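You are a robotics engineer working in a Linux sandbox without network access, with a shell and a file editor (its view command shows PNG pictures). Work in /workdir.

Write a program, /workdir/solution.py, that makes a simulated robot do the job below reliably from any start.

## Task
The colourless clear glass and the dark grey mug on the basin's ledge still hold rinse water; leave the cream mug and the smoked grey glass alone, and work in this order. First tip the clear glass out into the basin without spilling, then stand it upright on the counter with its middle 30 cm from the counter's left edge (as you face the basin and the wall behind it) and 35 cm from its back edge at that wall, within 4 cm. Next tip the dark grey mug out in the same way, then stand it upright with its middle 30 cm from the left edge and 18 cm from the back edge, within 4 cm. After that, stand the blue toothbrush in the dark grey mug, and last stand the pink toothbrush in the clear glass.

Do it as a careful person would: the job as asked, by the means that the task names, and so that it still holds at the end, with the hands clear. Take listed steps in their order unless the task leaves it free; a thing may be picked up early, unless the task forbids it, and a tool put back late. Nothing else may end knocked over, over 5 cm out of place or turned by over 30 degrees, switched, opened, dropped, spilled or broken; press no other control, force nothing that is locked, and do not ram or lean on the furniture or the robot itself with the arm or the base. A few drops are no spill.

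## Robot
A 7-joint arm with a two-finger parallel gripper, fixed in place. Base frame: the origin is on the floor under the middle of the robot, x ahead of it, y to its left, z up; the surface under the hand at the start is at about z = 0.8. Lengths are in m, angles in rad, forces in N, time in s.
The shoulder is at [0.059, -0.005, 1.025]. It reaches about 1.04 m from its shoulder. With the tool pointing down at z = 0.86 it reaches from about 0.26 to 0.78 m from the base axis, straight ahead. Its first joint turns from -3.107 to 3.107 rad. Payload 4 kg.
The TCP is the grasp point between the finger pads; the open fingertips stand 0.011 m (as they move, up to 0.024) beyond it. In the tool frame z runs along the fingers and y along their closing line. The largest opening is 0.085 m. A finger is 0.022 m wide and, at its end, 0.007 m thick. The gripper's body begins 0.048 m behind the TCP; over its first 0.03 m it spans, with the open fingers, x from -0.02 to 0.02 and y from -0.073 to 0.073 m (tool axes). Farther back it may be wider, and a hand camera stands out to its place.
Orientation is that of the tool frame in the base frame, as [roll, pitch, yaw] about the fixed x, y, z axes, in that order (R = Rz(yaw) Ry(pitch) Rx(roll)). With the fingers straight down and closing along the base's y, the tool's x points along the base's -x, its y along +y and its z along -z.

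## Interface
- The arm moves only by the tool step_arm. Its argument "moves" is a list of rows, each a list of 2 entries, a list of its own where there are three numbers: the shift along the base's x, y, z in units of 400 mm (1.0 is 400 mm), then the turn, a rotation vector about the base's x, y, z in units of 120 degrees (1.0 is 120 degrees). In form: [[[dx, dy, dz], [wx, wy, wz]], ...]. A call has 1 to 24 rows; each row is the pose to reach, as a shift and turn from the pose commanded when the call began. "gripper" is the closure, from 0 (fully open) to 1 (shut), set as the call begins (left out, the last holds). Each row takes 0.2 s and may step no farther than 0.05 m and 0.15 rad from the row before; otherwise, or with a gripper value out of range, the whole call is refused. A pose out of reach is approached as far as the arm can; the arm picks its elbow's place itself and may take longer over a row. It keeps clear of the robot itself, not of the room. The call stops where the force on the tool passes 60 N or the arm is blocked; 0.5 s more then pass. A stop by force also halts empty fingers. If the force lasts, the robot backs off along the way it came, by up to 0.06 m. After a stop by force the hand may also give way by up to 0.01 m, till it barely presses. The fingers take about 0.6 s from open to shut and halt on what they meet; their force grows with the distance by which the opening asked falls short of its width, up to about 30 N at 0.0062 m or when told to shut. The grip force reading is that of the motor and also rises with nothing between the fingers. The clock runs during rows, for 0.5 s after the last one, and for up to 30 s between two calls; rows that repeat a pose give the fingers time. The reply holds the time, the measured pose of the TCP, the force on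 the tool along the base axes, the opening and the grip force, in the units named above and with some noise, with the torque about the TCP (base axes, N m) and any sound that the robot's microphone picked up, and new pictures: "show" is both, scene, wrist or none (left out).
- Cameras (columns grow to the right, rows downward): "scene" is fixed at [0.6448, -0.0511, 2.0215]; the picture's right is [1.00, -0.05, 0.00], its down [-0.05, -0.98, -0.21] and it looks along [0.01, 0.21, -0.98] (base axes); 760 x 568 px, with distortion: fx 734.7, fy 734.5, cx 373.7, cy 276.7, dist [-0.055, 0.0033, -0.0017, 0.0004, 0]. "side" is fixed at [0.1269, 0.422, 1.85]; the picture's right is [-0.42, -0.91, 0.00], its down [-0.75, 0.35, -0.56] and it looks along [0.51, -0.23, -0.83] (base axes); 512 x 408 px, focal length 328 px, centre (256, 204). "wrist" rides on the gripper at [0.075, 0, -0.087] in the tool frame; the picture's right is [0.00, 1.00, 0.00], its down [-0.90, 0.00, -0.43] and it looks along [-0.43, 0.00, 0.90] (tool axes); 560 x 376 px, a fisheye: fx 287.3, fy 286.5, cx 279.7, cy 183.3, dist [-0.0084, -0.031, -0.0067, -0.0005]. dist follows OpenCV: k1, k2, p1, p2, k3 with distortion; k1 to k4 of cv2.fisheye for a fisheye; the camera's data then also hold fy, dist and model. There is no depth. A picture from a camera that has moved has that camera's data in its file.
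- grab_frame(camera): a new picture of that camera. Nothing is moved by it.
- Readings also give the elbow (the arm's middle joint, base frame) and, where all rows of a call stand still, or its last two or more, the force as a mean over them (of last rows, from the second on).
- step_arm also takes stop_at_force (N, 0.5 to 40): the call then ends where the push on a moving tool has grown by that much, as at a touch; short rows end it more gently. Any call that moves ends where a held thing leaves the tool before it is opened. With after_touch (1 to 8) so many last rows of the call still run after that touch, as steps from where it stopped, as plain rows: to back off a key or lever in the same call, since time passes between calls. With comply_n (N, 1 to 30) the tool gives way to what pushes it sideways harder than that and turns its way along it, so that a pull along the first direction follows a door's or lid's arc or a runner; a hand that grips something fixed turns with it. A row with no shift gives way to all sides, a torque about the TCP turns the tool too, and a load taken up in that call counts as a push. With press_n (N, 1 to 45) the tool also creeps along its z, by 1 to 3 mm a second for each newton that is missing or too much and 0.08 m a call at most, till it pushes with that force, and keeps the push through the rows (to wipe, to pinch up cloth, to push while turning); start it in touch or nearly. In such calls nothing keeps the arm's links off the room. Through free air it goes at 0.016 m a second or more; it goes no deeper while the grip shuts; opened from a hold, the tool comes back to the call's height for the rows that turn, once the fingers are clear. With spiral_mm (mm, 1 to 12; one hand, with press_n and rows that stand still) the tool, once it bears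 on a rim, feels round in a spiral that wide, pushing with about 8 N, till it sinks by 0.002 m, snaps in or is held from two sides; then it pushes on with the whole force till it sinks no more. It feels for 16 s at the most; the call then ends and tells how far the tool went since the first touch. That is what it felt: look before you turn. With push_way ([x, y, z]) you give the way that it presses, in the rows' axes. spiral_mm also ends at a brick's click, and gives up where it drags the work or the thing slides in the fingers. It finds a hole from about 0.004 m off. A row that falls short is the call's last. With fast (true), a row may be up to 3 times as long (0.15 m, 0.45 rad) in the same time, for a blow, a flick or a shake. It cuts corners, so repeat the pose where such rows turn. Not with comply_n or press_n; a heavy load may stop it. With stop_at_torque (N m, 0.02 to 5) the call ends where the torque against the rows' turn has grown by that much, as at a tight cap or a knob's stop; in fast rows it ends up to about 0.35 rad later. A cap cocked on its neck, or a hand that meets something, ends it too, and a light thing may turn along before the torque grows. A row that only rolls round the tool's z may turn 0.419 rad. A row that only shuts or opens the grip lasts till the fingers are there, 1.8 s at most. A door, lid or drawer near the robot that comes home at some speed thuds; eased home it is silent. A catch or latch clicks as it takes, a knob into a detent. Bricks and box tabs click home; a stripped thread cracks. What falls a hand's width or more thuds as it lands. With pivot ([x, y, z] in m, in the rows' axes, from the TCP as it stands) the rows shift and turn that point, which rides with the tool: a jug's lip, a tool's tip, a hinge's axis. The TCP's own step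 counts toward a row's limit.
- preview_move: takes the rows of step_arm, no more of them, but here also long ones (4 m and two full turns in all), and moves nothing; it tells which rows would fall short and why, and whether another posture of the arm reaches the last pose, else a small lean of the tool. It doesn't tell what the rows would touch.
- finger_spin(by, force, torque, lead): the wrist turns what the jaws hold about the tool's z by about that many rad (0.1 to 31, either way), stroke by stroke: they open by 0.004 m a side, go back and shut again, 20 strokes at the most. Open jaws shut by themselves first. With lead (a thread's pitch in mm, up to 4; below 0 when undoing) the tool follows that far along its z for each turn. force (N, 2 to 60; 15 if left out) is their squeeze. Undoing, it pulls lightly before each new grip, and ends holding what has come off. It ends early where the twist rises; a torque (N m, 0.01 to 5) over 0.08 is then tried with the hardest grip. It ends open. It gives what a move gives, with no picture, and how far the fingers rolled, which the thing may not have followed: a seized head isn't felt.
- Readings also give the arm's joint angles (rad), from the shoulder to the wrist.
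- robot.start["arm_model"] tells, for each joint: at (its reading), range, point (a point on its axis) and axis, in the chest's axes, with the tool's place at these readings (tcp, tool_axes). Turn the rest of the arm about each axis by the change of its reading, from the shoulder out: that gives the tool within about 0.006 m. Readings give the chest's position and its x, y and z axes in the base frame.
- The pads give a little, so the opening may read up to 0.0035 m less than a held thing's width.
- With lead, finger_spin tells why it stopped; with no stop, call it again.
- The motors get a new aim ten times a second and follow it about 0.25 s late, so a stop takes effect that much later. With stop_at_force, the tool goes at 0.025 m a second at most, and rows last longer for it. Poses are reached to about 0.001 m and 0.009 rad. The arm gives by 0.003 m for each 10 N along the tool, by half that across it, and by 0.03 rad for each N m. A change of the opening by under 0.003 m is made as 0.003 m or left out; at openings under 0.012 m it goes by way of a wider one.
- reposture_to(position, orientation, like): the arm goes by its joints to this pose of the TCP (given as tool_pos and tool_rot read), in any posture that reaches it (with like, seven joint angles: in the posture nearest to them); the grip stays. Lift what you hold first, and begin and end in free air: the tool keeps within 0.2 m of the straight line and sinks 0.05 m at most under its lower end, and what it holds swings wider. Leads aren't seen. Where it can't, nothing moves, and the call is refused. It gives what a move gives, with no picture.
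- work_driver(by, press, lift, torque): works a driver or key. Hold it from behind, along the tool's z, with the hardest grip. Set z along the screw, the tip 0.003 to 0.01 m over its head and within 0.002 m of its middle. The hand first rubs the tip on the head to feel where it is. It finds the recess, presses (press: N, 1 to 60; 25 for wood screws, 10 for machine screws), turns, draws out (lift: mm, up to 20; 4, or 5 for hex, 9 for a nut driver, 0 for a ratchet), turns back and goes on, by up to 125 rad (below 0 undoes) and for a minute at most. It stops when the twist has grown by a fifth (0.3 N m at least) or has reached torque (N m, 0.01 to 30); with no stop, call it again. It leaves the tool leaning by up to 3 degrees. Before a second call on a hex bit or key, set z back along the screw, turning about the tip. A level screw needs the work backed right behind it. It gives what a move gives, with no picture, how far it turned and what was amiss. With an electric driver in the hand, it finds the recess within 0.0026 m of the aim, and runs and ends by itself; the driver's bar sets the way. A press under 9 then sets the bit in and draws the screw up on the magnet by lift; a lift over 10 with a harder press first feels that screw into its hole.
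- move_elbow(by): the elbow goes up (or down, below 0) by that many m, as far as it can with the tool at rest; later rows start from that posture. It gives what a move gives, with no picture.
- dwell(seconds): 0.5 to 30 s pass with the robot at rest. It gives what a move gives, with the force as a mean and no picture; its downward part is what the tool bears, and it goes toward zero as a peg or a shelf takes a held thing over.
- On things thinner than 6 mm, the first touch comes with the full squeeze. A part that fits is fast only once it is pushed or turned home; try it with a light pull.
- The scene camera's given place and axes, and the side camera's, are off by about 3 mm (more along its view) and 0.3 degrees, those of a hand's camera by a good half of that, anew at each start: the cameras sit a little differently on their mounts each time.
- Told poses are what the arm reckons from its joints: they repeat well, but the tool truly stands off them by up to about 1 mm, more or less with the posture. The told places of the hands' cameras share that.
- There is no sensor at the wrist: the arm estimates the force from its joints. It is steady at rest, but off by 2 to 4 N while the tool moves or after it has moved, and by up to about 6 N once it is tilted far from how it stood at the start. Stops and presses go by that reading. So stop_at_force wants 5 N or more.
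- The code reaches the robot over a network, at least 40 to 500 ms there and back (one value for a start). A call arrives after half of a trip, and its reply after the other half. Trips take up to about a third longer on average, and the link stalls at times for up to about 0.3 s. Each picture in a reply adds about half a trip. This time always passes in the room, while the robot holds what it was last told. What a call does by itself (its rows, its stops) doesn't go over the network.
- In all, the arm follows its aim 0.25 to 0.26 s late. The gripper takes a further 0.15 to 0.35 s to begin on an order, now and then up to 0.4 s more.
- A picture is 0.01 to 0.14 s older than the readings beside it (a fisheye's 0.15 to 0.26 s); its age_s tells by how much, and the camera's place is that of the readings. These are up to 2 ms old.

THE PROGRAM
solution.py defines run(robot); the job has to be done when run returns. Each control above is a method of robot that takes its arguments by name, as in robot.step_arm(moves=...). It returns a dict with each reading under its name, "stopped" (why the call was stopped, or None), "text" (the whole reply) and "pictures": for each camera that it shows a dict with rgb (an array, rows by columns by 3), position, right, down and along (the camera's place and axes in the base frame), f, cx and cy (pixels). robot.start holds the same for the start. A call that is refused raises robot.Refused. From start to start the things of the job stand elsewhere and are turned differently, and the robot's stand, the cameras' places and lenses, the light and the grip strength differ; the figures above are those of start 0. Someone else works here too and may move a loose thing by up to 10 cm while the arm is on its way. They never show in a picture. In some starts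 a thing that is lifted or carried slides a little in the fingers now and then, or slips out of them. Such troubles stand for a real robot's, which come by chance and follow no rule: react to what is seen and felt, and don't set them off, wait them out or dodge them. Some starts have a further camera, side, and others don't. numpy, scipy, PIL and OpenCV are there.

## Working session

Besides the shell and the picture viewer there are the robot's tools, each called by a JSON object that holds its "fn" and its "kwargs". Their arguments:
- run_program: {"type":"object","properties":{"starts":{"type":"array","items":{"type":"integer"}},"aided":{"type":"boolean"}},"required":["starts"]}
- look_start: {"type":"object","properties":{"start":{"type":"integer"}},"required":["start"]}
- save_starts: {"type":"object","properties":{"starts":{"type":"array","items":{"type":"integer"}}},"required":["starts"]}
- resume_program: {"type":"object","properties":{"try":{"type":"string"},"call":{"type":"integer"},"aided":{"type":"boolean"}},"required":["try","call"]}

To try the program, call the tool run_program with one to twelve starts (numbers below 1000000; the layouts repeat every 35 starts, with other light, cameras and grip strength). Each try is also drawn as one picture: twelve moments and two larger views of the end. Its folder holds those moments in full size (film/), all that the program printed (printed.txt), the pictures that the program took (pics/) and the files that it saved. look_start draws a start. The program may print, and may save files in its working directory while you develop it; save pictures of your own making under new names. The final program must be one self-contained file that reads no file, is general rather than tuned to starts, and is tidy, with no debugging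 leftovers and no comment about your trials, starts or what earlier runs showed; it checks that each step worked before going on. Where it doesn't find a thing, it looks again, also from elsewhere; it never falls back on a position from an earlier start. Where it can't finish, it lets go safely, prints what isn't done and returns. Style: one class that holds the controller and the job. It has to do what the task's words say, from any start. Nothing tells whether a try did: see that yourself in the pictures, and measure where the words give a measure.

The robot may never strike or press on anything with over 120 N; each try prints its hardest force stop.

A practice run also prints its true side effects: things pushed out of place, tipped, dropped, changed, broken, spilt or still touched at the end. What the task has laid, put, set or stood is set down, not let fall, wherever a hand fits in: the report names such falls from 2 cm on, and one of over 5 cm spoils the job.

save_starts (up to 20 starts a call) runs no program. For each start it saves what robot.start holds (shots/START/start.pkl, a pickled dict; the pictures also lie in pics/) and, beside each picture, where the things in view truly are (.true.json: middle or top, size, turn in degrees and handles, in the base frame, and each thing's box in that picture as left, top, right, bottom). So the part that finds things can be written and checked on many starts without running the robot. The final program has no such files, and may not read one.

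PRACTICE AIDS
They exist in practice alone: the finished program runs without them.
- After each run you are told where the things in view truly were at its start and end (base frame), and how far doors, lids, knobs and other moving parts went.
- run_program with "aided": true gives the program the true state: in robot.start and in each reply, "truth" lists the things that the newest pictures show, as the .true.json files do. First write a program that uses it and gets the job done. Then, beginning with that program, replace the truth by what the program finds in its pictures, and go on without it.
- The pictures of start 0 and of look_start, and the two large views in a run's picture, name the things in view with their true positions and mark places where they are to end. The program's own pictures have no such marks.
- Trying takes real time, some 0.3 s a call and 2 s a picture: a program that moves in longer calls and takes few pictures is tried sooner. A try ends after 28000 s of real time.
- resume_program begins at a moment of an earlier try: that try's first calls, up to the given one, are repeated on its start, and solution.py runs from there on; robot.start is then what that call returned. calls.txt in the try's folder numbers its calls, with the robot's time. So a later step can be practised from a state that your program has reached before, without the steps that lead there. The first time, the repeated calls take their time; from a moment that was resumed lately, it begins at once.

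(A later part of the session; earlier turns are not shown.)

```bash
cd /workdir && wc job.py dev.py && cat mk.sh && sed -n 1,420p job.py
```

```text
 1122  6924 59334 job.py
  106   803  6740 dev.py
 1228  7727 66074 total
#!/bin/bash
# mk.sh [MODE] : job.py (+ dev harness) -> solution.py
cd /workdir; cp job.py solution.py
if [ -n "$1" ]; then cat dev.py >> solution.py; echo "MODE = $1" >> solution.py; fi
"""Tip the clear glass and the dark mug out into the basin, stand them on the counter, and put
the blue toothbrush into the mug and the pink one into the glass.

Everything is planned in the vanity's frame: its origin is on the floor under the counter's back
left corner, x points at the wall, y to the left and z up. A pose is (position, rotation matrix).
"""
import itertools

import cv2
import numpy as np
from scipy.spatial.transform import Rotation

UP = np.array([0.0, 0.0, 1.0])

# The furniture.
COUNTER, LEDGE = 0.8, 0.922
COUNTER_FRONT, COUNTER_LEFT, LEDGE_FRONT = -0.84, 0.004, -0.115
BASIN_FRONT, BASIN_LEFT, BASIN_RIGHT, BASIN_CORNER = -0.437, -0.418, -0.922, 0.045
BASIN_MIDDLE = (BASIN_LEFT + BASIN_RIGHT) / 2
TAP = [((-0.05, -0.675, 0.92), (-0.05, -0.675, 1.08), 0.026),
       ((-0.05, -0.675, 1.05), (-0.185, -0.675, 1.055), 0.02),
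       ((-0.05, -0.675, 1.095), (-0.125, -0.622, 1.1), 0.018)]
WALL_RELIEF = (0.99, 1.03, 1.2, 1.4), (0, 0.035, 0.12, 0.15)  # heights, and how far it stands out
POUR_SPOT = np.array([-0.27, -0.57])

# The cups: outer radius by height, where they go, and the height and pitch of the grip.
GLASS, MUG = "clear glass", "dark grey mug"
CUPS = {
    GLASS: dict(heights=(0, 0.085), radii=(0.029, 0.0375), mouth=0.0375, plain=0.45,
                goal=np.array([-0.35, -0.30, COUNTER]), grip=0.039, pitch=21),
    MUG: dict(heights=(0, 0.018, 0.032, 0.058, 0.087), radii=(0.033, 0.0385, 0.04, 0.043, 0.045),
              mouth=0.0418, plain=0.75, goal=np.array([-0.18, -0.30, COUNTER]), grip=0.023, pitch=26),
}
CUP_FLOOR, HANDLE_RADIUS = 0.008, 0.0055

# The hand's way to a cup as (back, up) from the grip: flat under the tap, steep on the counter.
FLAT_WAY = ((0.14, 0.1), (0.11, 0.055), (0.065, 0.02), (0.03, 0.005), (0.015, 0.002), (0, 0))
STEEP_WAY = ((0.11, 0.17), (0.09, 0.13), (0.05, 0.09), (0.035, 0.04), (0.02, 0.012), (0, 0))

# A toothbrush, measured from its middle toward its head.
BRUSH_END, SLEEVE, NECK, BRUSH_RADIUS = 0.095, (-0.071, 0.001), (0.018, 0.058), 0.0045
BLUE, PINK = "blue toothbrush", "pink toothbrush"
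HOMES = {BLUE: MUG, PINK: GLASS}
TINTS = {BLUE: (-0.25, 0.52), PINK: (0.37, 0.22)}  # log red and blue over green, beyond the counter's
DARKEST = {BLUE: -1.5, PINK: -0.9}

# Where to look.
SURVEY_SPOT = np.array([-0.28, -0.38, 0.86])
CUP_PLACES = [np.array(place) for place in (
    (-0.07, -0.53, LEDGE), (-0.27, -0.27, COUNTER), (-0.52, -0.27, COUNTER), (-0.07, -0.81, LEDGE))]
BRUSH_PLACES = [np.array((x, y, COUNTER)) for x, y in (
    (-0.53, -0.33), (-0.27, -0.25), (-0.55, -0.62), (-0.62, -0.15), (-0.28, -0.65))]

OPEN, NARROW = 0.085, 0.028
WRIST_BEHIND, ARM_REACH = 0.31, 0.722
WRIST_CAMERA = np.array([0.075, 0, -0.087])


def unit(vector):
    return vector / np.linalg.norm(vector, axis=-1, keepdims=True)


def turn(axis, degrees):
    return cv2.Rodrigues(np.asarray(axis, float) * np.radians(degrees))[0]


def level(heading):
    return turn(UP, heading)[:, 0]


def attitude(heading, pitch, roll=0):
    """The tool pointing along a heading and pitched down (degrees), with its camera on top."""
    ahead = np.array([[0, 0, 1.0], [0, -1, 0], [1, 0, 0]])
    return turn(UP, heading) @ turn((0, 1, 0), pitch) @ ahead @ turn(UP, roll)


def segment_distance(points, first, last):
    span = np.subtract(last, first)
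    share = np.clip((points - first) @ span / (span @ span), 0, 1)
    return np.linalg.norm(points - first - share[..., None] * span, axis=-1)


def prism_distance(beside, above):
    """Signed distance from an upright solid, given the distances from its side and its top."""
    outside = np.hypot(np.maximum(beside, 0), np.maximum(above, 0))
    return outside + np.minimum(np.maximum(beside, above), 0)


def pieces(first, last, count, points=13):
    """A range cut into pieces, each as a row of evenly spaced values."""
    cuts = np.linspace(first, last, count + 1)
    return np.linspace(cuts[:-1], cuts[1:], points, axis=1)


def around(angle, radius, height):
    """Points given by their angle (rad) and radius round the z axis, and their height."""
    return np.stack(np.broadcast_arrays(radius * np.cos(angle), radius * np.sin(angle), height), axis=-1)


def climb(score, start, steps, reach):
    """Search a grid round a start, then ever finer ones; returns the best values and their score."""
    best, steps = np.array(start, float), np.array(steps, float)
    for _ in range(3):
        trials = best + steps * list(itertools.product(*[range(-far, far + 1) for far in reach]))
        scores = score(trials)
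        best, steps, reach = trials[scores.argmax()], steps / 2.5, np.minimum(reach, 2)
    return best, scores.max()


def edge_slopes(image):
    """A colour picture's slopes by column and by row, as multiples of the slopes nearby."""
    slopes = [cv2.Sobel(image, cv2.CV_32F, *order, scale=1 / 8) for order in ((1, 0), (0, 1))]
    strength = np.sqrt((slopes[0] ** 2 + slopes[1] ** 2).sum(axis=2))
    nearby = cv2.GaussianBlur(np.nan_to_num(strength), (0, 0), 5)[..., None] + 0.003
    return [slope / nearby for slope in slopes]


def sample(image, pixels):
    """A picture's values at these pixels; NaN outside it."""
    rows = pixels.reshape(len(pixels), -1, 2).astype(np.float32)
    values = cv2.remap(image, rows, None, cv2.INTER_LINEAR, borderValue=(np.nan,) * 4)
    return values.reshape(pixels.shape[:-1] + image.shape[2:])


class Job:
    def __init__(self, robot):
        self.robot = robot
        self.state = robot.start
        self.origin, self.axes = np.zeros(3), np.eye(3)
        self.camera_offset = np.zeros(3)  # how far the wrist camera is off its told place, in the tool frame
        self.counter_colour = None        # log red, green and blue in the wrist camera
        self.cups = {}        # name: middle of the foot
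        self.handle = None    # heading of the mug's handle if known; from the hand's heading while held
        self.emptied = set()  # names of the cups that have been tipped out
        self.spots = {}       # name: where the cup's foot is to stand
        self.brushes = {}     # name: (middle, direction toward the head)
        self.held = None      # name of what is in the fingers
        self.load = None      # a held brush's (middle, direction) or cup's (foot, axis), in the tool frame
        model = robot.start["arm_model"]
        chest = np.array(robot.start["chest position"])
        self.joints_at = np.array(model["at"])
        self.joint_range = np.array(model["range"])
        self.joint_points = np.array(model["point"]) + chest
        self.joint_axes = unit(np.array(model["axis"]))
        self.tool_at = np.array(model["tcp"]) + chest, np.array(model["tool_axes"]).T

    # ------------------------------------------------------------------ kinematics

    def local(self, point):
        return (np.asarray(point) - self.origin) @ self.axes

    def pose(self):
        rotation = Rotation.from_euler("xyz", self.state["tool_rot"]).as_matrix()
        return self.local(self.state["tool_pos"]), self.axes.T @ rotation

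    def bearing(self, point):
        """The heading from the robot's base to a point."""
        x, y, _ = point - self.local(np.zeros(3))
        return np.degrees(np.arctan2(y, x))

    def spare_reach(self, pose):
        wrist = pose[0] - WRIST_BEHIND * pose[1][:, 2]
        return ARM_REACH - np.linalg.norm(wrist - self.local(self.joint_points[1]))

    def is_handy(self, pose):
        """Whether the arm is neither cramped nor stretched at a pose."""
        x, y, _ = pose[0] - WRIST_BEHIND * pose[1][:, 2] - self.local(np.zeros(3))
        return np.hypot(x, y) > 0.25 and 0.01 < self.spare_reach(pose) < ARM_REACH - 0.33

    def forward(self, joints):
        """The tool's pose, and each joint's point and axis, at these joint angles."""
        rotation, shift = self.axes.T, self.local(np.zeros(3))
        points, axes = [], []
        for point, axis, change in zip(self.joint_points, self.joint_axes, joints - self.joints_at):
            points.append(rotation @ point + shift)
            axes.append(rotation @ axis)
            rotation = rotation @ cv2.Rodrigues(axis * change)[0]
            shift = points[-1] - rotation @ point
        pose = rotation @ self.tool_at[0] + shift, rotation @ self.tool_at[1]
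        return pose, np.array(points), np.array(axes)

    def inverse(self, pose, joints):
        """Joint angles near the given ones that reach the pose with the elbow up, or None."""
        low, high = self.joint_range.T + np.array([[0.12], [-0.12]])
        for count in range(70):
            (position, rotation), points, axes = self.forward(joints)
            twist = Rotation.from_matrix(pose[1] @ rotation.T).as_rotvec()
            error = np.r_[pose[0] - position, 0.3 * twist]
            if count > 20 and np.linalg.norm(error) < 5e-4:
                return joints
            jacobian = np.vstack([np.cross(axes, position - points).T, 0.3 * axes.T])
            pull = -0.3 * joints * (0, 0, 1, 0, 0, 0, 0) * (count < 15)
            step = pull + jacobian.T @ np.linalg.solve(
                jacobian @ jacobian.T + 1e-4 * np.eye(6), error - jacobian @ pull)
            joints = np.clip(joints + step / max(1, np.abs(step).max() / 0.4), low, high)
        return None

    def postures(self, pose, for_cup=False):
        """The postures that reach a pose, the handiest first; for a cup, with the wrist bent up."""
        now = np.array(self.state["joint angles"])
        x, y, _ = self.origin + self.axes @ (pose[0] - WRIST_BEHIND * pose[1][:, 2])
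        seeds = [np.array([np.arctan2(y, x), 0.5, 0, 1.6, 0, bend, roll])
                 for bend in (-0.8, 0.8) for roll in (-2.2, 0, 2.2)]
        found = [self.inverse(pose, seed) for seed in seeds]
        found = [joints for joints in found if joints is not None and abs(joints[2]) < 1]
        return sorted(found, key=lambda joints: 0.1 * np.abs(joints - now).max()
                      + abs(joints[2]) + abs(joints[4]) + 2 * (for_cup and joints[5] > 0))

    # ------------------------------------------------------------------ room to move

    @staticmethod
    def fingertip(opening):
        """How far the fingertips stand beyond the TCP."""
        return np.sqrt(0.0575 ** 2 - (0.037 - (OPEN - opening) / 2) ** 2) - 0.033

    def hand_balls(self, opening, loaded=True):
        """Balls (x, y, z, radius) in the tool frame that cover the hand and what it holds."""
        gap, tip, share = opening / 2, self.fingertip(opening), opening / OPEN
        knuckle = (0.007, 0.057 + 0.009 * share, -0.064 - 0.022 * share, 0.007)
        elbow = (0.007, gap + 0.024, tip - 0.053, 0.007)
        quarter = np.vstack([
            np.linspace((0.0075, gap + 0.0035, tip - 0.0035, 0.004),
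                        (0.0075, gap + 0.0035, tip - 0.034, 0.004), 5),
            np.linspace((0.007, gap + 0.01, tip - 0.041, 0.007), elbow, 3),
            np.linspace(elbow, knuckle, 4),
            np.linspace(knuckle, (0.007, 0.035, -0.1, 0.01), 3),
            np.linspace((0.013, gap + 0.005, tip - 0.048, 0.007), (0.013, 0.013, -0.078, 0.007), 3)])
        balls = [quarter * (x, y, 1, 1) for x in (-1, 1) for y in (-1, 1)]
        balls += [np.linspace((0, 0, -0.1, 0.038), (0, 0, -0.24, 0.04), 7),
                  np.linspace((0, 0, -0.27, 0.048), (0, 0, -0.33, 0.05), 3),
                  [(-0.042, y, z, 0.013) for y in (-0.007, 0.007) for z in (-0.093, -0.11)],
                  [(0.08, 0, -0.098, 0.02)],
                  np.linspace((0.058, -0.03, -0.151, 0.021), (0.058, 0.03, -0.151, 0.021), 4)]
        if loaded and self.held in HOMES:
            middle, direction = self.load
            along = np.linspace(-BRUSH_END, BRUSH_END, 25)[:, None]
            balls.append(np.c_[middle + along * direction, np.full(25, 0.007)])
        elif loaded and self.held in CUPS:
            foot, axis = self.load
            balls.append([np.r_[foot + height * axis, 0.05] for height in (0.025, 0.065)])
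        return np.vstack(balls)

    @staticmethod
    def handle_line(foot, heading, angles):
        """Points along the middle of the mug's handle, by their angle (rad) round its loop."""
        radius, height = 0.047 + 0.03 * np.cos(angles), 0.047 + 0.027 * np.sin(angles)
        return foot + around(np.radians(heading), radius, height)

    def room_distance(self, points, without=None, brushes=True):
        """Distance from the wall, basin, tap, cups and brushes, leaving out the named thing."""
        x, y, z = np.moveaxis(points, -1, 0)
        distances = [-x - np.interp(z, *WALL_RELIEF)]
        front = BASIN_FRONT + BASIN_CORNER - x
        side = np.maximum(y - BASIN_LEFT, BASIN_RIGHT - y) + BASIN_CORNER
        taper = np.interp(z, (COUNTER, LEDGE), (0.018, 0))
        distances.append(prism_distance(prism_distance(front, side) - BASIN_CORNER + taper, z - LEDGE))
        distances += [segment_distance(points, first, last) - radius for first, last, radius in TAP]
        for name, foot in self.cups.items():
            if name not in (without, self.held):
                cup = CUPS[name]
                radius = np.interp(z - foot[2], cup["heights"], cup["radii"])
                distances.append(prism_distance(np.hypot(x - foot[0], y - foot[1]) - radius,
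                                                z - foot[2] - cup["heights"][-1]))
        if MUG in self.cups and self.held != MUG and self.handle is not None:
            distances += [np.linalg.norm(points - point, axis=-1) - HANDLE_RADIUS
                          for point in self.handle_line(self.cups[MUG], self.handle, np.linspace(-1.7, 1.7, 12))]
        for name, (middle, direction) in self.brushes.items():
            if brushes and name not in (without, self.held):
                ends = middle - BRUSH_END * direction, middle + BRUSH_END * direction
                distances.append(segment_distance(points, *ends) - 0.009)
        return np.min(distances, axis=0)

    def clearance(self, poses, opening, without=None, counter=False, loaded=True):
        """The hand's least distance from the room over these poses."""
        balls = self.hand_balls(opening, loaded)
        points = np.array([position + balls[:, :3] @ rotation.T for position, rotation in poses])
        distance = self.room_distance(points, without)
        if counter:
            distance = np.minimum(distance, points[..., 2] - COUNTER)
        return (distance - balls[:, 3]).min()

    # ------------------------------------------------------------------ moving

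    def command(self, control, **arguments):
        self.state = getattr(self.robot, control)(**arguments)
        return not self.state["stopped"]

    def opening(self):
        return float(np.clip(self.state["grip_width"], 0, OPEN))

    def grip(self, opening):
        self.command("step_arm", moves=[[[0, 0, 0], [0, 0, 0]]], gripper=1 - opening / OPEN)

    def arrived(self, pose):
        """Whether the tool is at this pose; an arm that lags under a load is given time."""
        if np.linalg.norm(pose[0] - self.pose()[0]) > 0.003:
            self.command("dwell", seconds=1)
        position, rotation = self.pose()
        angle = Rotation.from_matrix(pose[1] @ rotation.T).magnitude()
        return np.linalg.norm(pose[0] - position) < 0.006 and angle < 0.06

    @staticmethod
    def line(start, end, stride, twist=0.09):
        """Evenly spaced poses from just after start to end."""
        shift = end[0] - start[0]
        spin = Rotation.from_matrix(end[1] @ start[1].T).as_rotvec()
        count = int(max(np.linalg.norm(shift) / stride, np.linalg.norm(spin) / twist)) + 1
        return [(start[0] + share * shift, cv2.Rodrigues(share * spin)[0] @ start[1])
                for share in np.arange(1, count + 1) / count]

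    def follow(self, poses, **options):
        """Run through closely spaced poses; True if the last one was reached without a stop."""
        for first in range(0, len(poses), 24):
            chunk = poses[first:first + 24]
            position, rotation = self.pose()
            rows = [[(self.axes @ (p - position) / 0.4).tolist(),
                     (self.axes @ Rotation.from_matrix(r @ rotation.T).as_rotvec(degrees=True)
                      / 120).tolist()] for p, r in chunk]
            if not self.command("step_arm", moves=rows, **options) or not self.arrived(chunk[-1]):
                return False
        return True

    def glide(self, *poses, stride=0.025, **options):
        """Move in straight lines through the poses."""
        corners = (self.pose(),) + poses
        return self.follow([pose for start, end in zip(corners, poses)
                            for pose in self.line(start, end, stride)], **options)

    def shift(self, *offsets, **options):
        """Move through these offsets from where the tool is, without turning it."""
        position, rotation = self.pose()
        return self.glide(*[(position + offset, rotation) for offset in offsets], **options)

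    def swing(self, pose, for_cup=False):
        """Go to a pose by the joints, in short hops along a way that is clear of the room."""
        now = np.array(self.state["joint angles"])
        share = np.linspace(0, 1, 25)[:, None]
        ends = self.clearance([self.pose(), pose], self.opening(), counter=True)
        for joints, arch in itertools.product(self.postures(pose, for_cup)[:4], (0, 0.1, 0.2, 0.35, 0.5)):
            way = now + share * (joints - now) - arch * np.sin(np.pi * share) * (0, 1, 0, 0, 0, 0, 0)
            poses = [self.forward(step)[0] for step in way]
            if self.clearance(poses, self.opening(), counter=True) < min(0.025, ends - 0.008):
                continue
            hops = max(int(np.abs(joints - now)[:6].max() / 0.7) + 1, 3 if arch else 1)
            poses[-1] = pose
            try:
                return all(self.hop(poses[index], way[index])
                           for index in np.linspace(0, 24, hops + 1)[1:].round().astype(int))
            except self.robot.Refused:
                now = np.array(self.state["joint angles"])
        return False

    def hop(self, pose, joints):
        return self.command(
            "reposture_to", position=(self.origin + self.axes @ pose[0]).tolist(),
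            orientation=Rotation.from_matrix(self.axes @ pose[1]).as_euler("xyz").tolist(),
            like=joints.tolist())

    def touch_down(self, pose, beyond):
        """Lower what is held onto what it is to rest on, which is expected at this pose."""
        end = pose[0] - beyond * UP, pose[1]
        for force in (6, 9):
            self.glide(end, stride=0.003, stop_at_force=force)
            if self.pose()[0][2] < pose[0][2] + 0.004:
                break

    def rise(self):
        """Draw the hand back along its fingers and up, until it is above everything."""
        position, rotation = self.pose()
        if position[2] < LEDGE + 0.08:
            back = -0.05 * rotation[:, 2]
            self.shift(back, back + max(LEDGE + 0.09 - position[2] - back[2], 0) * UP)

    # ------------------------------------------------------------------ seeing

    def view(self, picture, mask_hand=True):
        """A picture with the maps that the fits use; what the hand or the lens rim hides is NaN."""
        logs = cv2.GaussianBlur(np.log(picture["rgb"].astype(np.float32) + 12), (0, 0), 1.0)
        view = dict(picture, logs=logs, slopes=edge_slopes(logs))
        if picture.get("model") == "fisheye":
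            position, rotation = self.pose()
            view["position"] = picture["position"] + self.axes @ rotation @ self.camera_offset
            rows, columns = np.indices(logs.shape[:2])
            hidden = np.uint8(np.hypot(columns - view["cx"], rows - view["cy"]) > view["f"])
            balls = self.hand_balls(self.opening())
            balls = balls[(balls[:, 2] > balls[:, 0] - 0.12) & mask_hand]
            pixels = self.project(view, position + balls[:, :3] @ rotation.T)
            sizes = view["f"] * balls[:, 3] / np.linalg.norm(balls[:, :3] - WRIST_CAMERA, axis=1)
            for pixel, size in zip(pixels.round().astype(int), sizes):
                cv2.circle(hidden, pixel.tolist(), int(size) + 3, 1, -1)
            for image in (logs, *view["slopes"]):
                image[hidden > 0] = np.nan
        return view

    def look(self, camera="wrist", mask_hand=True):
        self.command("dwell", seconds=0.5)
        return self.view(self.robot.grab_frame(camera=camera)["pictures"][camera], mask_hand)

    def look_at(self, point, dip, distance, aside=0, offsets=(-0.05, 0.05), **options):
        """Wrist views of a point from side by side; steeper and farther if the arm needs the room."""
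        heading = self.bearing(point) + aside
        for steeper, farther in itertools.product(range(0, 60, 8), (0, 0.04, 0.08)):
            rotation = attitude(heading, dip + steeper - 20)
            eye = point - (distance + farther) * attitude(heading, dip + steeper)[:, 2]
            poses = [(eye - rotation @ WRIST_CAMERA + offset * level(heading + 90), rotation)
                     for offset in offsets]
            way = poses[:1] + self.line(poses[0], poses[-1], 0.02)
            if (all(map(self.is_handy, way)) and self.clearance(way, self.opening(), counter=True) > 0.025
                    and self.swing(poses[0])):
                return [self.look(**options)] + [self.look(**options) for pose in poses[1:] if self.glide(pose)]
        return []

    def eye(self, view):
        return self.local(view["position"])

    def camera_axes(self, view):
        return np.array([view[name] for name in ("right", "down", "along")]) @ self.axes

    def project(self, view, points):
        """The pixels at which a camera shows these points."""
```

```bash
cd /workdir && sed -n 420,790p job.py
```

```text
        """The pixels at which a camera shows these points."""
        x, y, z = np.moveaxis((points - self.eye(view)) @ self.camera_axes(view).T, -1, 0)
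        k = view.get("dist", np.zeros(5))
        radius = np.hypot(x, y) + 1e-9
        if view.get("model") == "fisheye":
            angle = np.minimum(np.arctan2(radius, z), 1.4)
            scale = angle * np.polyval([*k[::-1], 1], angle ** 2) / radius
            u, v = x * scale, y * scale
        else:
            u, v = np.array([x, y]) / np.maximum(z, radius / 1.5)
            square = u * u + v * v
            scale = np.polyval([k[4], k[1], k[0], 1], square) + 2 * (k[2] * v + k[3] * u)
            u, v = u * scale + k[3] * square, v * scale + k[2] * square
        return np.stack([view["cx"] + view["f"] * u,
                         view["cy"] + view.get("fy", view["f"]) * v], axis=-1)

    def rays(self, view, pixels):
        """The directions in which a camera sees these pixels."""
        matrix = np.array([[view["f"], 0, view["cx"]],
                           [0, view.get("fy", view["f"]), view["cy"]], [0, 0, 1]])
        lens = cv2.fisheye if view.get("model") == "fisheye" else cv2
        flat = lens.undistortPoints(np.float64(pixels)[:, None], matrix,
                                    np.float64(view.get("dist", np.zeros(5))))[:, 0]
        return unit(np.c_[flat, np.ones(len(flat))] @ self.camera_axes(view))

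    def edge_scores(self, view, curves, unseen=0.1):
        """How plainly each short curve (..., points, 3) shows as an edge: about 1 if it does."""
        pixels = self.project(view, curves).astype(np.float32)
        middles = (pixels[..., 1:, :] + pixels[..., :-1, :]) / 2
        along = unit(np.diff(pixels, axis=-2) + 1e-9)
        by_column, by_row = (sample(image, middles) for image in view["slopes"])
        across = (by_column * along[..., 1:] - by_row * along[..., :1]).mean(axis=-2)
        lengthwise = (by_column * along[..., :1] + by_row * along[..., 1:]).mean(axis=-2)
        scores = np.linalg.norm(across, axis=-1) - 2 * np.linalg.norm(lengthwise, axis=-1)
        return np.nan_to_num(np.maximum(scores, 0), nan=unseen)

    def calibrate_wrist(self, view):
        """Find where the wrist camera truly sits from the edges of the open finger pads."""
        position, rotation = self.pose()
        gap, tip = self.opening() / 2, self.fingertip(self.opening())
        edges = np.vstack([pieces((-0.011, 1, tip - 0.002), (-0.011, 1, tip - 0.034), 2),
                           pieces((-0.009, 1, tip), (0.009, 1, tip), 2)])
        edges = np.vstack([edges * (1, side * gap, 1) for side in (-1, 1)])
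        offset, score = climb(
            lambda trials: self.edge_scores(
                view, position + (edges - trials[:, None, None]) @ rotation.T).mean(axis=1),
            np.zeros(3), (0.001,) * 3, (7, 7, 7))
        if score > 1.5:
            self.camera_offset = self.camera_offset + offset

    # ------------------------------------------------------------------ finding the vanity

    @staticmethod
    def vanity_edges():
        """Short curves along the counter's edges and the crest of the basin's rim."""
        front, crest = BASIN_FRONT + BASIN_CORNER, BASIN_CORNER - 0.004
        left, right = BASIN_LEFT - BASIN_CORNER, BASIN_RIGHT + BASIN_CORNER
        return np.vstack([
            pieces((0, COUNTER_LEFT, COUNTER), (COUNTER_FRONT, COUNTER_LEFT, COUNTER), 10),
            pieces((COUNTER_FRONT, 0, COUNTER), (COUNTER_FRONT, right, COUNTER), 8),
            pieces((0.005, 0, COUNTER), (0.005, BASIN_LEFT, COUNTER), 6),
            pieces((0, left + crest, LEDGE), (front, left + crest, LEDGE), 6),
            pieces((0, right - crest, LEDGE), (front, right - crest, LEDGE), 6),
            pieces((front - crest, left, LEDGE), (front - crest, right, LEDGE), 6),
            (front, left, 0) + around(pieces(np.pi / 2, np.pi, 1), crest, LEDGE),
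            (front, right, 0) + around(pieces(-np.pi, -np.pi / 2, 1), crest, LEDGE)])

    def guess_vanity(self, view):
        """Try every place and heading of the vanity against the edges that a fixed camera shows."""
        self.origin, self.axes = np.zeros(3), np.eye(3)
        cell, size = 0.012, 256
        x, y = (np.indices((3 * size, 3 * size)) - 1) * cell / 3 - size * cell / 2
        curves = self.vanity_edges()
        points, steps = curves[:, 1:].reshape(-1, 3), np.diff(curves, axis=1).reshape(-1, 3)
        spectra = {}
        for height in (COUNTER, LEDGE):
            plan = sample(view["logs"], self.project(view, np.dstack([x, y, height + 0 * x])))
            by_y, by_x = edge_slopes(plan)
            lines = np.nan_to_num((by_y - 1j * by_x) ** 2).sum(axis=2)
            spectra[height] = np.fft.fft2(lines.reshape(size, 3, size, 3).mean(axis=(1, 3)))
        best = -np.inf
        for heading in np.arange(0, 360, 1.5):
            axes, total = turn(UP, heading), 0
            cells = np.int32(np.round(points @ axes[:2].T / cell)) % size
            lines = (unit(steps) @ (axes[0] + 1j * axes[1])) ** 2
            for height, spectrum in spectra.items():
                template = np.zeros((size, size), complex)
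                np.add.at(template, tuple(cells.T), lines * np.isclose(points[:, 2], height))
                total = total + spectrum * np.fft.fft2(template).conj()
            scores = np.fft.ifft2(total).real
            if scores.max() > best:
                best, place = scores.max(), np.unravel_index(scores.argmax(), scores.shape)
                self.origin, self.axes = np.r_[(np.array(place) - size / 2) * cell, 0], axes

    def fit_vanity(self, view):
        """Shift and turn the vanity's frame onto the edges in a view; True if they show well."""
        pivot = np.array([BASIN_FRONT, BASIN_LEFT, 0])
        curves = self.vanity_edges() - pivot

        def score(trials):
            moved = [curves @ turn(UP, heading).T + pivot + (x, y, 0) for x, y, heading in trials]
            return self.edge_scores(view, np.array(moved)).mean(axis=1)

        (x, y, heading), best = climb(score, np.zeros(3), (0.004, 0.004, 0.5), (6, 6, 4))
        self.origin = self.origin + self.axes @ (pivot + (x, y, 0) - turn(UP, heading) @ pivot)
        self.axes = self.axes @ turn(UP, heading)
        return best > 0.7

    def glimpse_vanity(self):
        """Find the vanity roughly from a fixed camera, with the arm turned aside if it is in the way."""
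        cameras = [camera for camera in ("scene", "side") if camera in self.robot.start["pictures"]]
        for swerve in (0, 30, -60):
            position, rotation = self.pose()
            base, spin = self.local(np.zeros(3)), turn(UP, swerve)
            self.glide((base + spin @ (position - base), spin @ rotation))
            for camera in cameras:
                view = self.look(camera)
                self.guess_vanity(view)
                if self.fit_vanity(view):
                    return
        raise RuntimeError("the vanity is not to be seen")

    def locate_vanity(self):
        """Find the vanity exactly from the wrist camera, and note the counter's colour in it."""
        self.glimpse_vanity()
        for dip, aside in ((55, 0), (60, -20), (60, 20)):
            for first in self.look_at(SURVEY_SPOT, dip, 0.43, aside, offsets=(0,), mask_hand=False):
                self.calibrate_wrist(first)
                view = self.look()
                if self.fit_vanity(view):
                    green = view["logs"][..., 1]
                    self.counter_colour = np.median(view["logs"][green > np.nanpercentile(green, 60)], axis=0)
                    return
        raise RuntimeError("the wrist camera does not show the vanity")

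    # ------------------------------------------------------------------ finding cups

    def cup_edges(self, name, view, feet):
        """Short curves along the mouth, sides and foot that a cup at each of these places shows."""
        heights, radii, mouth = (CUPS[name][key] for key in ("heights", "radii", "mouth"))
        x, y, above = (self.eye(view) - feet).T[..., None, None]
        facing = np.arctan2(y, x)
        z = pieces(0.004, heights[-1] - 0.008, 3)
        radius, lower, upper = (np.interp(z + step, heights, radii) for step in (0, -0.004, 0.004))
        cone = radius + (upper - lower) / 0.008 * (above - z)
        grazing = np.arccos(np.clip(cone / np.hypot(x, y), -1, 0.95))
        return feet[:, None, None] + np.hstack([
            around(facing + pieces(0, 2 * np.pi, 8), mouth, heights[-1]),
            around(facing + grazing, radius, z), around(facing - grazing, radius, z),
            around(facing + pieces(-1, 1, 3) * grazing[:, :1, :1], radii[0], 0)])

    def outline_score(self, views, curves_in):
        """The mean score of the curves (..., curves, points, 3) of an outline, by their size in each view."""
        total = 0
        for view in views:
            curves = curves_in(view)
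            sizes = np.linalg.norm(np.diff(unit(curves[..., ::4, :] - self.eye(view)), axis=-2), axis=-1)
            total += np.average(np.minimum(self.edge_scores(view, curves), 1.2), axis=-1, weights=sizes.sum(axis=-1))
        return total / len(views)

    def cup_scores(self, name, views, feet, water=False):
        """How plainly the views show a cup at each place, with a water line at any one height."""
        scores = self.outline_score(views, lambda view: self.cup_edges(name, view, feet))
        if not water:
            return scores
        z = np.arange(0.016, 0.05, 0.0015)[:, None, None]
        lines = around(pieces(0, 2 * np.pi, 8), np.interp(z, CUPS[name]["heights"], CUPS[name]["radii"]), z)
        return (2 * scores + self.outline_score(views, lambda _: feet[:, None, None, None] + lines).max(axis=1)) / 3

    def disc_colours(self, views, middle, radii):
        """The log colours that the views show on some level circles round a point."""
        points = middle + around(np.linspace(0, 2 * np.pi, 40), np.array(radii)[:, None], 0)
        logs = np.vstack([sample(view["logs"], self.project(view, points)) for view in views])
        return logs[np.isfinite(logs[..., 0])]

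    def is_dark_mug(self, views, foot):
        """Tell the dark mug from a light one by its black mouth."""
        mouth = self.disc_colours(views, foot + CUPS[MUG]["heights"][-1] * UP, (0.012, 0.024, 0.033))
        return len(mouth) > 20 and np.percentile(mouth[:, 1], 20) < self.counter_colour[1] - 1.5

    def is_clear_glass(self, views, foot, score):
        """Tell the clear glass by its light and its bluish water, and by no mug fitting there as well."""
        inside = self.disc_colours(views, foot + 0.015 * UP, (0.008, 0.018, 0.025))
        floor = self.disc_colours(views, foot, (0.045, 0.055))
        if min(len(inside), len(floor)) < 20:
            return False
        red, green, blue = np.median(inside, axis=0) - np.percentile(floor, 75, axis=0)
        return (green > -0.4 and (foot[2] < LEDGE or blue - red > 0.05)
                and all(rival < score for _, rival in self.cup_fits(MUG, views, foot, 0.03)))

    def cup_fits(self, name, views, near, within):
        """The best few fits of a cup that stands near a place, as (foot, score)."""
        x, y = np.mgrid[-within:within:0.003, -within:within:0.003].reshape(2, -1) + near[:2, None]
        on_ledge = (x > LEDGE_FRONT) & (BASIN_RIGHT < y) & (y < BASIN_LEFT)
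        feet = np.c_[x, y, np.where(on_ledge, LEDGE, COUNTER)]
        room = self.room_distance(feet + 0.07 * UP, without=name, brushes=False)
        feet = feet[(room > CUPS[name]["radii"][-1] - 0.012) & (x > COUNTER_FRONT) & (y < 0)]
        scores = np.concatenate([[]] + [self.cup_scores(name, views, feet[first:first + 2000])
                                        for first in range(0, len(feet), 2000)])
        fits = []
        while len(fits) < 4 and scores.max(initial=0) > 0.15:
            foot = feet[scores.argmax()]
            scores[np.linalg.norm(feet - foot, axis=1) < 0.012] = 0
            water = name == GLASS and foot[2] == LEDGE
            fits.append(climb(lambda trials: self.cup_scores(name, views, trials, water),
                              foot, (0.0015, 0.0015, 0), (2, 2, 0)))
        return fits

    def see_cup(self, name, views, near, within=0.12):
        """Where the views show a cup near a place, or None; a fit counts more where it is expected."""
        expected = self.cups.get(name, np.inf)
        fits = [(foot, score + 0.13 * (np.linalg.norm(foot - expected) < 0.006))
                for foot, score in (self.cup_fits(name, views, near, within) if views else ())]
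        for foot, score in sorted(fits, key=lambda fit: -fit[1]):
            if score > CUPS[name]["plain"] and (
                    self.is_dark_mug(views, foot) if name == MUG else self.is_clear_glass(views, foot, score)):
                self.cups[name] = foot
                return foot
        return None

    def cup_has_moved(self, name):
        """Whether the wrist camera shows a cup plainly, and clearly off where it was measured."""
        return any(score > CUPS[name]["plain"] + 0.15 and np.linalg.norm(foot - self.cups[name]) > 0.03
                   for foot, score in self.cup_fits(name, [self.look()], self.cups[name], 0.11))

    def see_handle(self, views):
        """Note where the mug's handle points, if it shows plainly."""
        headings = np.arange(-180, 180, 6)
        lines = np.array([self.handle_line(self.cups[MUG], heading, pieces(-1.45, 1.45, 5))
                          for heading in headings])
        scores = []
        for view, side in itertools.product(views, (-1, 1)):
            across = unit(np.cross(np.gradient(lines, axis=2), lines - self.eye(view)))
            scores.append(self.edge_scores(view, lines + side * HANDLE_RADIUS * across))
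        scores = np.minimum(scores, 1.2).mean(axis=(0, 2))
        if scores.max() > 0.5:
            self.handle = headings[scores.argmax()]

    def find_cup(self, name):
        """Look for a cup where it should be, then along the ledge and over the counter."""
        places = [self.cups[name]] if name in self.cups else []
        for place, (dip, aside) in itertools.product(places + CUP_PLACES, ((50, 0), (50, -25), (70, 20))):
            views = self.look_at(place + 0.03 * UP, dip, 0.29, aside, offsets=(-0.04, 0.04))
            if self.see_cup(name, views, place, 0.15) is not None:
                if name == MUG:
                    self.see_handle(views)
                return
        raise RuntimeError(f"the {name} is not to be seen")

    # ------------------------------------------------------------------ finding brushes

    def sleeve_rays(self, name, view):
        """The directions in which a view shows the ends of a brush's coloured sleeve, or None."""
        red, green, blue = np.moveaxis(view["logs"] - self.counter_colour, -1, 0)
        tint = np.array(TINTS[name]) * (1.5, 1)
        off = np.hypot(1.5 * (red - green) - tint[0], blue - green - tint[1]) / np.linalg.norm(tint)
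        off[~(green > DARKEST[name])] = np.inf
        count, labels = cv2.connectedComponents(np.uint8(off < 0.5))
        true_pixels = np.bincount(labels[off < 0.3], minlength=count)
        if true_pixels.max() < 12:
            return None
        pixels = np.argwhere(labels == true_pixels.argmax())[:, ::-1]
        middle = pixels.mean(axis=0)
        axis = np.linalg.svd(pixels - middle, full_matrices=False)[2][0]
        return self.rays(view, middle + np.outer(np.percentile((pixels - middle) @ axis, (1, 99)), axis))

    def sleeve_ends(self, name, views):
        """Both ends of a brush's sleeve from two views, the lower end first, or None."""
        rays = [self.sleeve_rays(name, view) for view in views]
        if len(rays) < 2 or rays[0] is None or rays[1] is None:
            return None
        eyes = [self.eye(view) for view in views]
        if np.diff(rays[0], axis=0)[0] @ np.diff(rays[1], axis=0)[0] < 0:
            rays[1] = rays[1][::-1]
        flat = [eye + ray * (COUNTER + 0.007 - eye[2]) / ray[:, 2:] for eye, ray in zip(eyes, rays)]
        if np.linalg.norm(flat[0] - flat[1], axis=1).max() < 0.004:
            return np.mean(flat, axis=0) * (1, 1, 0) + (COUNTER + BRUSH_RADIUS) * UP
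        ends = []
        for first, second in zip(*rays):
            lengths = np.linalg.lstsq(np.c_[first, -second], eyes[1] - eyes[0], rcond=None)[0]
            points = eyes + lengths[:, None] * (first, second)
            if np.linalg.norm(points[0] - points[1]) > 0.012:
                return None
            ends.append(points.mean(axis=0))
        return np.array(sorted(ends, key=lambda end: end[2]))

    def brush_score(self, views, middle, direction):
        """How plainly the views show the neck and head of a brush that lies like this."""
        along = pieces(0.008, 0.09, 4)[..., None]
        line, half = middle + along * direction, np.interp(along, (0, 0.02, 0.06, 0.072), (0.006, 0.004, 0.004, 0.0065))
        scores = []
        for view in views:
            across = unit(np.cross(direction, line - self.eye(view)))
            shifts = np.linspace(-0.003, 0.003, 7)[:, None, None, None]
            sides = [self.edge_scores(view, line + (shifts + side * half) * across) for side in (-1, 1)]
            scores.append(np.minimum(sides, 1.2).mean(axis=0).max(axis=0).mean())
        return np.mean(scores)

    def see_brush(self, name, views):
        """Whether two views show a brush plainly; if so, note how it lies."""
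        ends = self.sleeve_ends(name, views)
        if ends is None:
            return False
        ways = unit(ends - ends[::-1])
        fits = list(zip(ends + 0.0015 * ways, ways))
        scores = [self.brush_score(views, *fit) for fit in fits]
        shortest = 0.03 if ways[1, 2] > 0.5 else 0.055
        if max(scores) < 0.65 or not shortest < np.linalg.norm(ends[1] - ends[0]) < 0.085:
            return False
        self.brushes[name] = fits[np.argmax(scores)]
        return True

    def sleeve_at(self, name, view, height):
        """The ends of a brush's sleeve from one view, taken to be at this height, or None."""
        rays, eye = self.sleeve_rays(name, view), self.eye(view)
        if rays is None or rays[:, 2].max() > -0.3:
            return None
        return eye + rays * (height - eye[2]) / rays[:, 2:]

    def find_brush(self, name):
        """Look for a brush where it should be, then all over; look closer where its colour shows."""
        places = BRUSH_PLACES
        if name in self.brushes:
            middle, direction = self.brushes[name]
            places = [middle + np.mean(SLEEVE) * direction] + places
        for place in places:
            blanks = 0
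            for dip, aside in ((65, 0), (55, -40), (55, 40), (80, 0), (45, 0)):
                views = self.look_at(place, dip, 0.3, aside)
                if self.see_brush(name, views) and np.linalg.norm(self.brushes[name][0] - place) < 0.15:
                    return
                glimpses = [self.sleeve_at(name, view, place[2]) for view in views]
                glimpses = [ends.mean(axis=0) for ends in glimpses if ends is not None]
                blanks += bool(views) and not glimpses
                place = glimpses[0] if glimpses else place
                if blanks == 2:
                    break
        raise RuntimeError(f"the {name} is not to be seen")

    def brush_has_moved(self, name):
        """Whether the wrist camera shows a brush's sleeve clearly off where it was measured."""
        middle, direction = self.brushes[name]
        view = self.look(mask_hand=False)
        rays = self.sleeve_rays(name, view)
        if rays is None:
            return False
        sleeve = middle + np.linspace(SLEEVE[0] - 0.015, SLEEVE[1] + 0.015, 50)[:, None] * direction
        misses = np.linalg.norm(np.cross(rays[:, None], sleeve - self.eye(view)), axis=-1)
        return misses.min(axis=1).max() > 0.008

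    # ------------------------------------------------------------------ cups

    @staticmethod
    def cup_way(name, foot, heading, aside=0.0):
        """The poses by which the open hand comes to a cup, from far off to the grip."""
        cup, ahead = CUPS[name], level(heading)
        grip = foot + cup["grip"] * UP - 0.003 * ahead + aside * level(heading + 90)
        steps = FLAT_WAY if foot[2] > COUNTER + 0.05 else STEEP_WAY
        return [(grip - back * ahead + up * UP, attitude(heading, cup["pitch"])) for back, up in steps]

    def best_side(self, name, foot, asides=(0.0,), failed=()):
        """The room that the hand has at a cup from its best side, that heading, and a side step."""
        natural = self.bearing(foot)
        if name == MUG and foot[2] > COUNTER + 0.05:  # a handle is hard to see against the tap
            natural = np.copysign(45, BASIN_MIDDLE - foot[1])

        def merit(heading, aside):
            way = self.cup_way(name, foot, heading, aside)[2:]
            room = min(self.clearance(way, OPEN, without=name, loaded=False), self.spare_reach(way[-1]) + 0.008, 0.012)
            return (room - 5e-5 * abs(heading - natural) - 0.3 * abs(aside)
                    - 0.004 * sum(abs(heading - other) < 7 for other in failed))
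```

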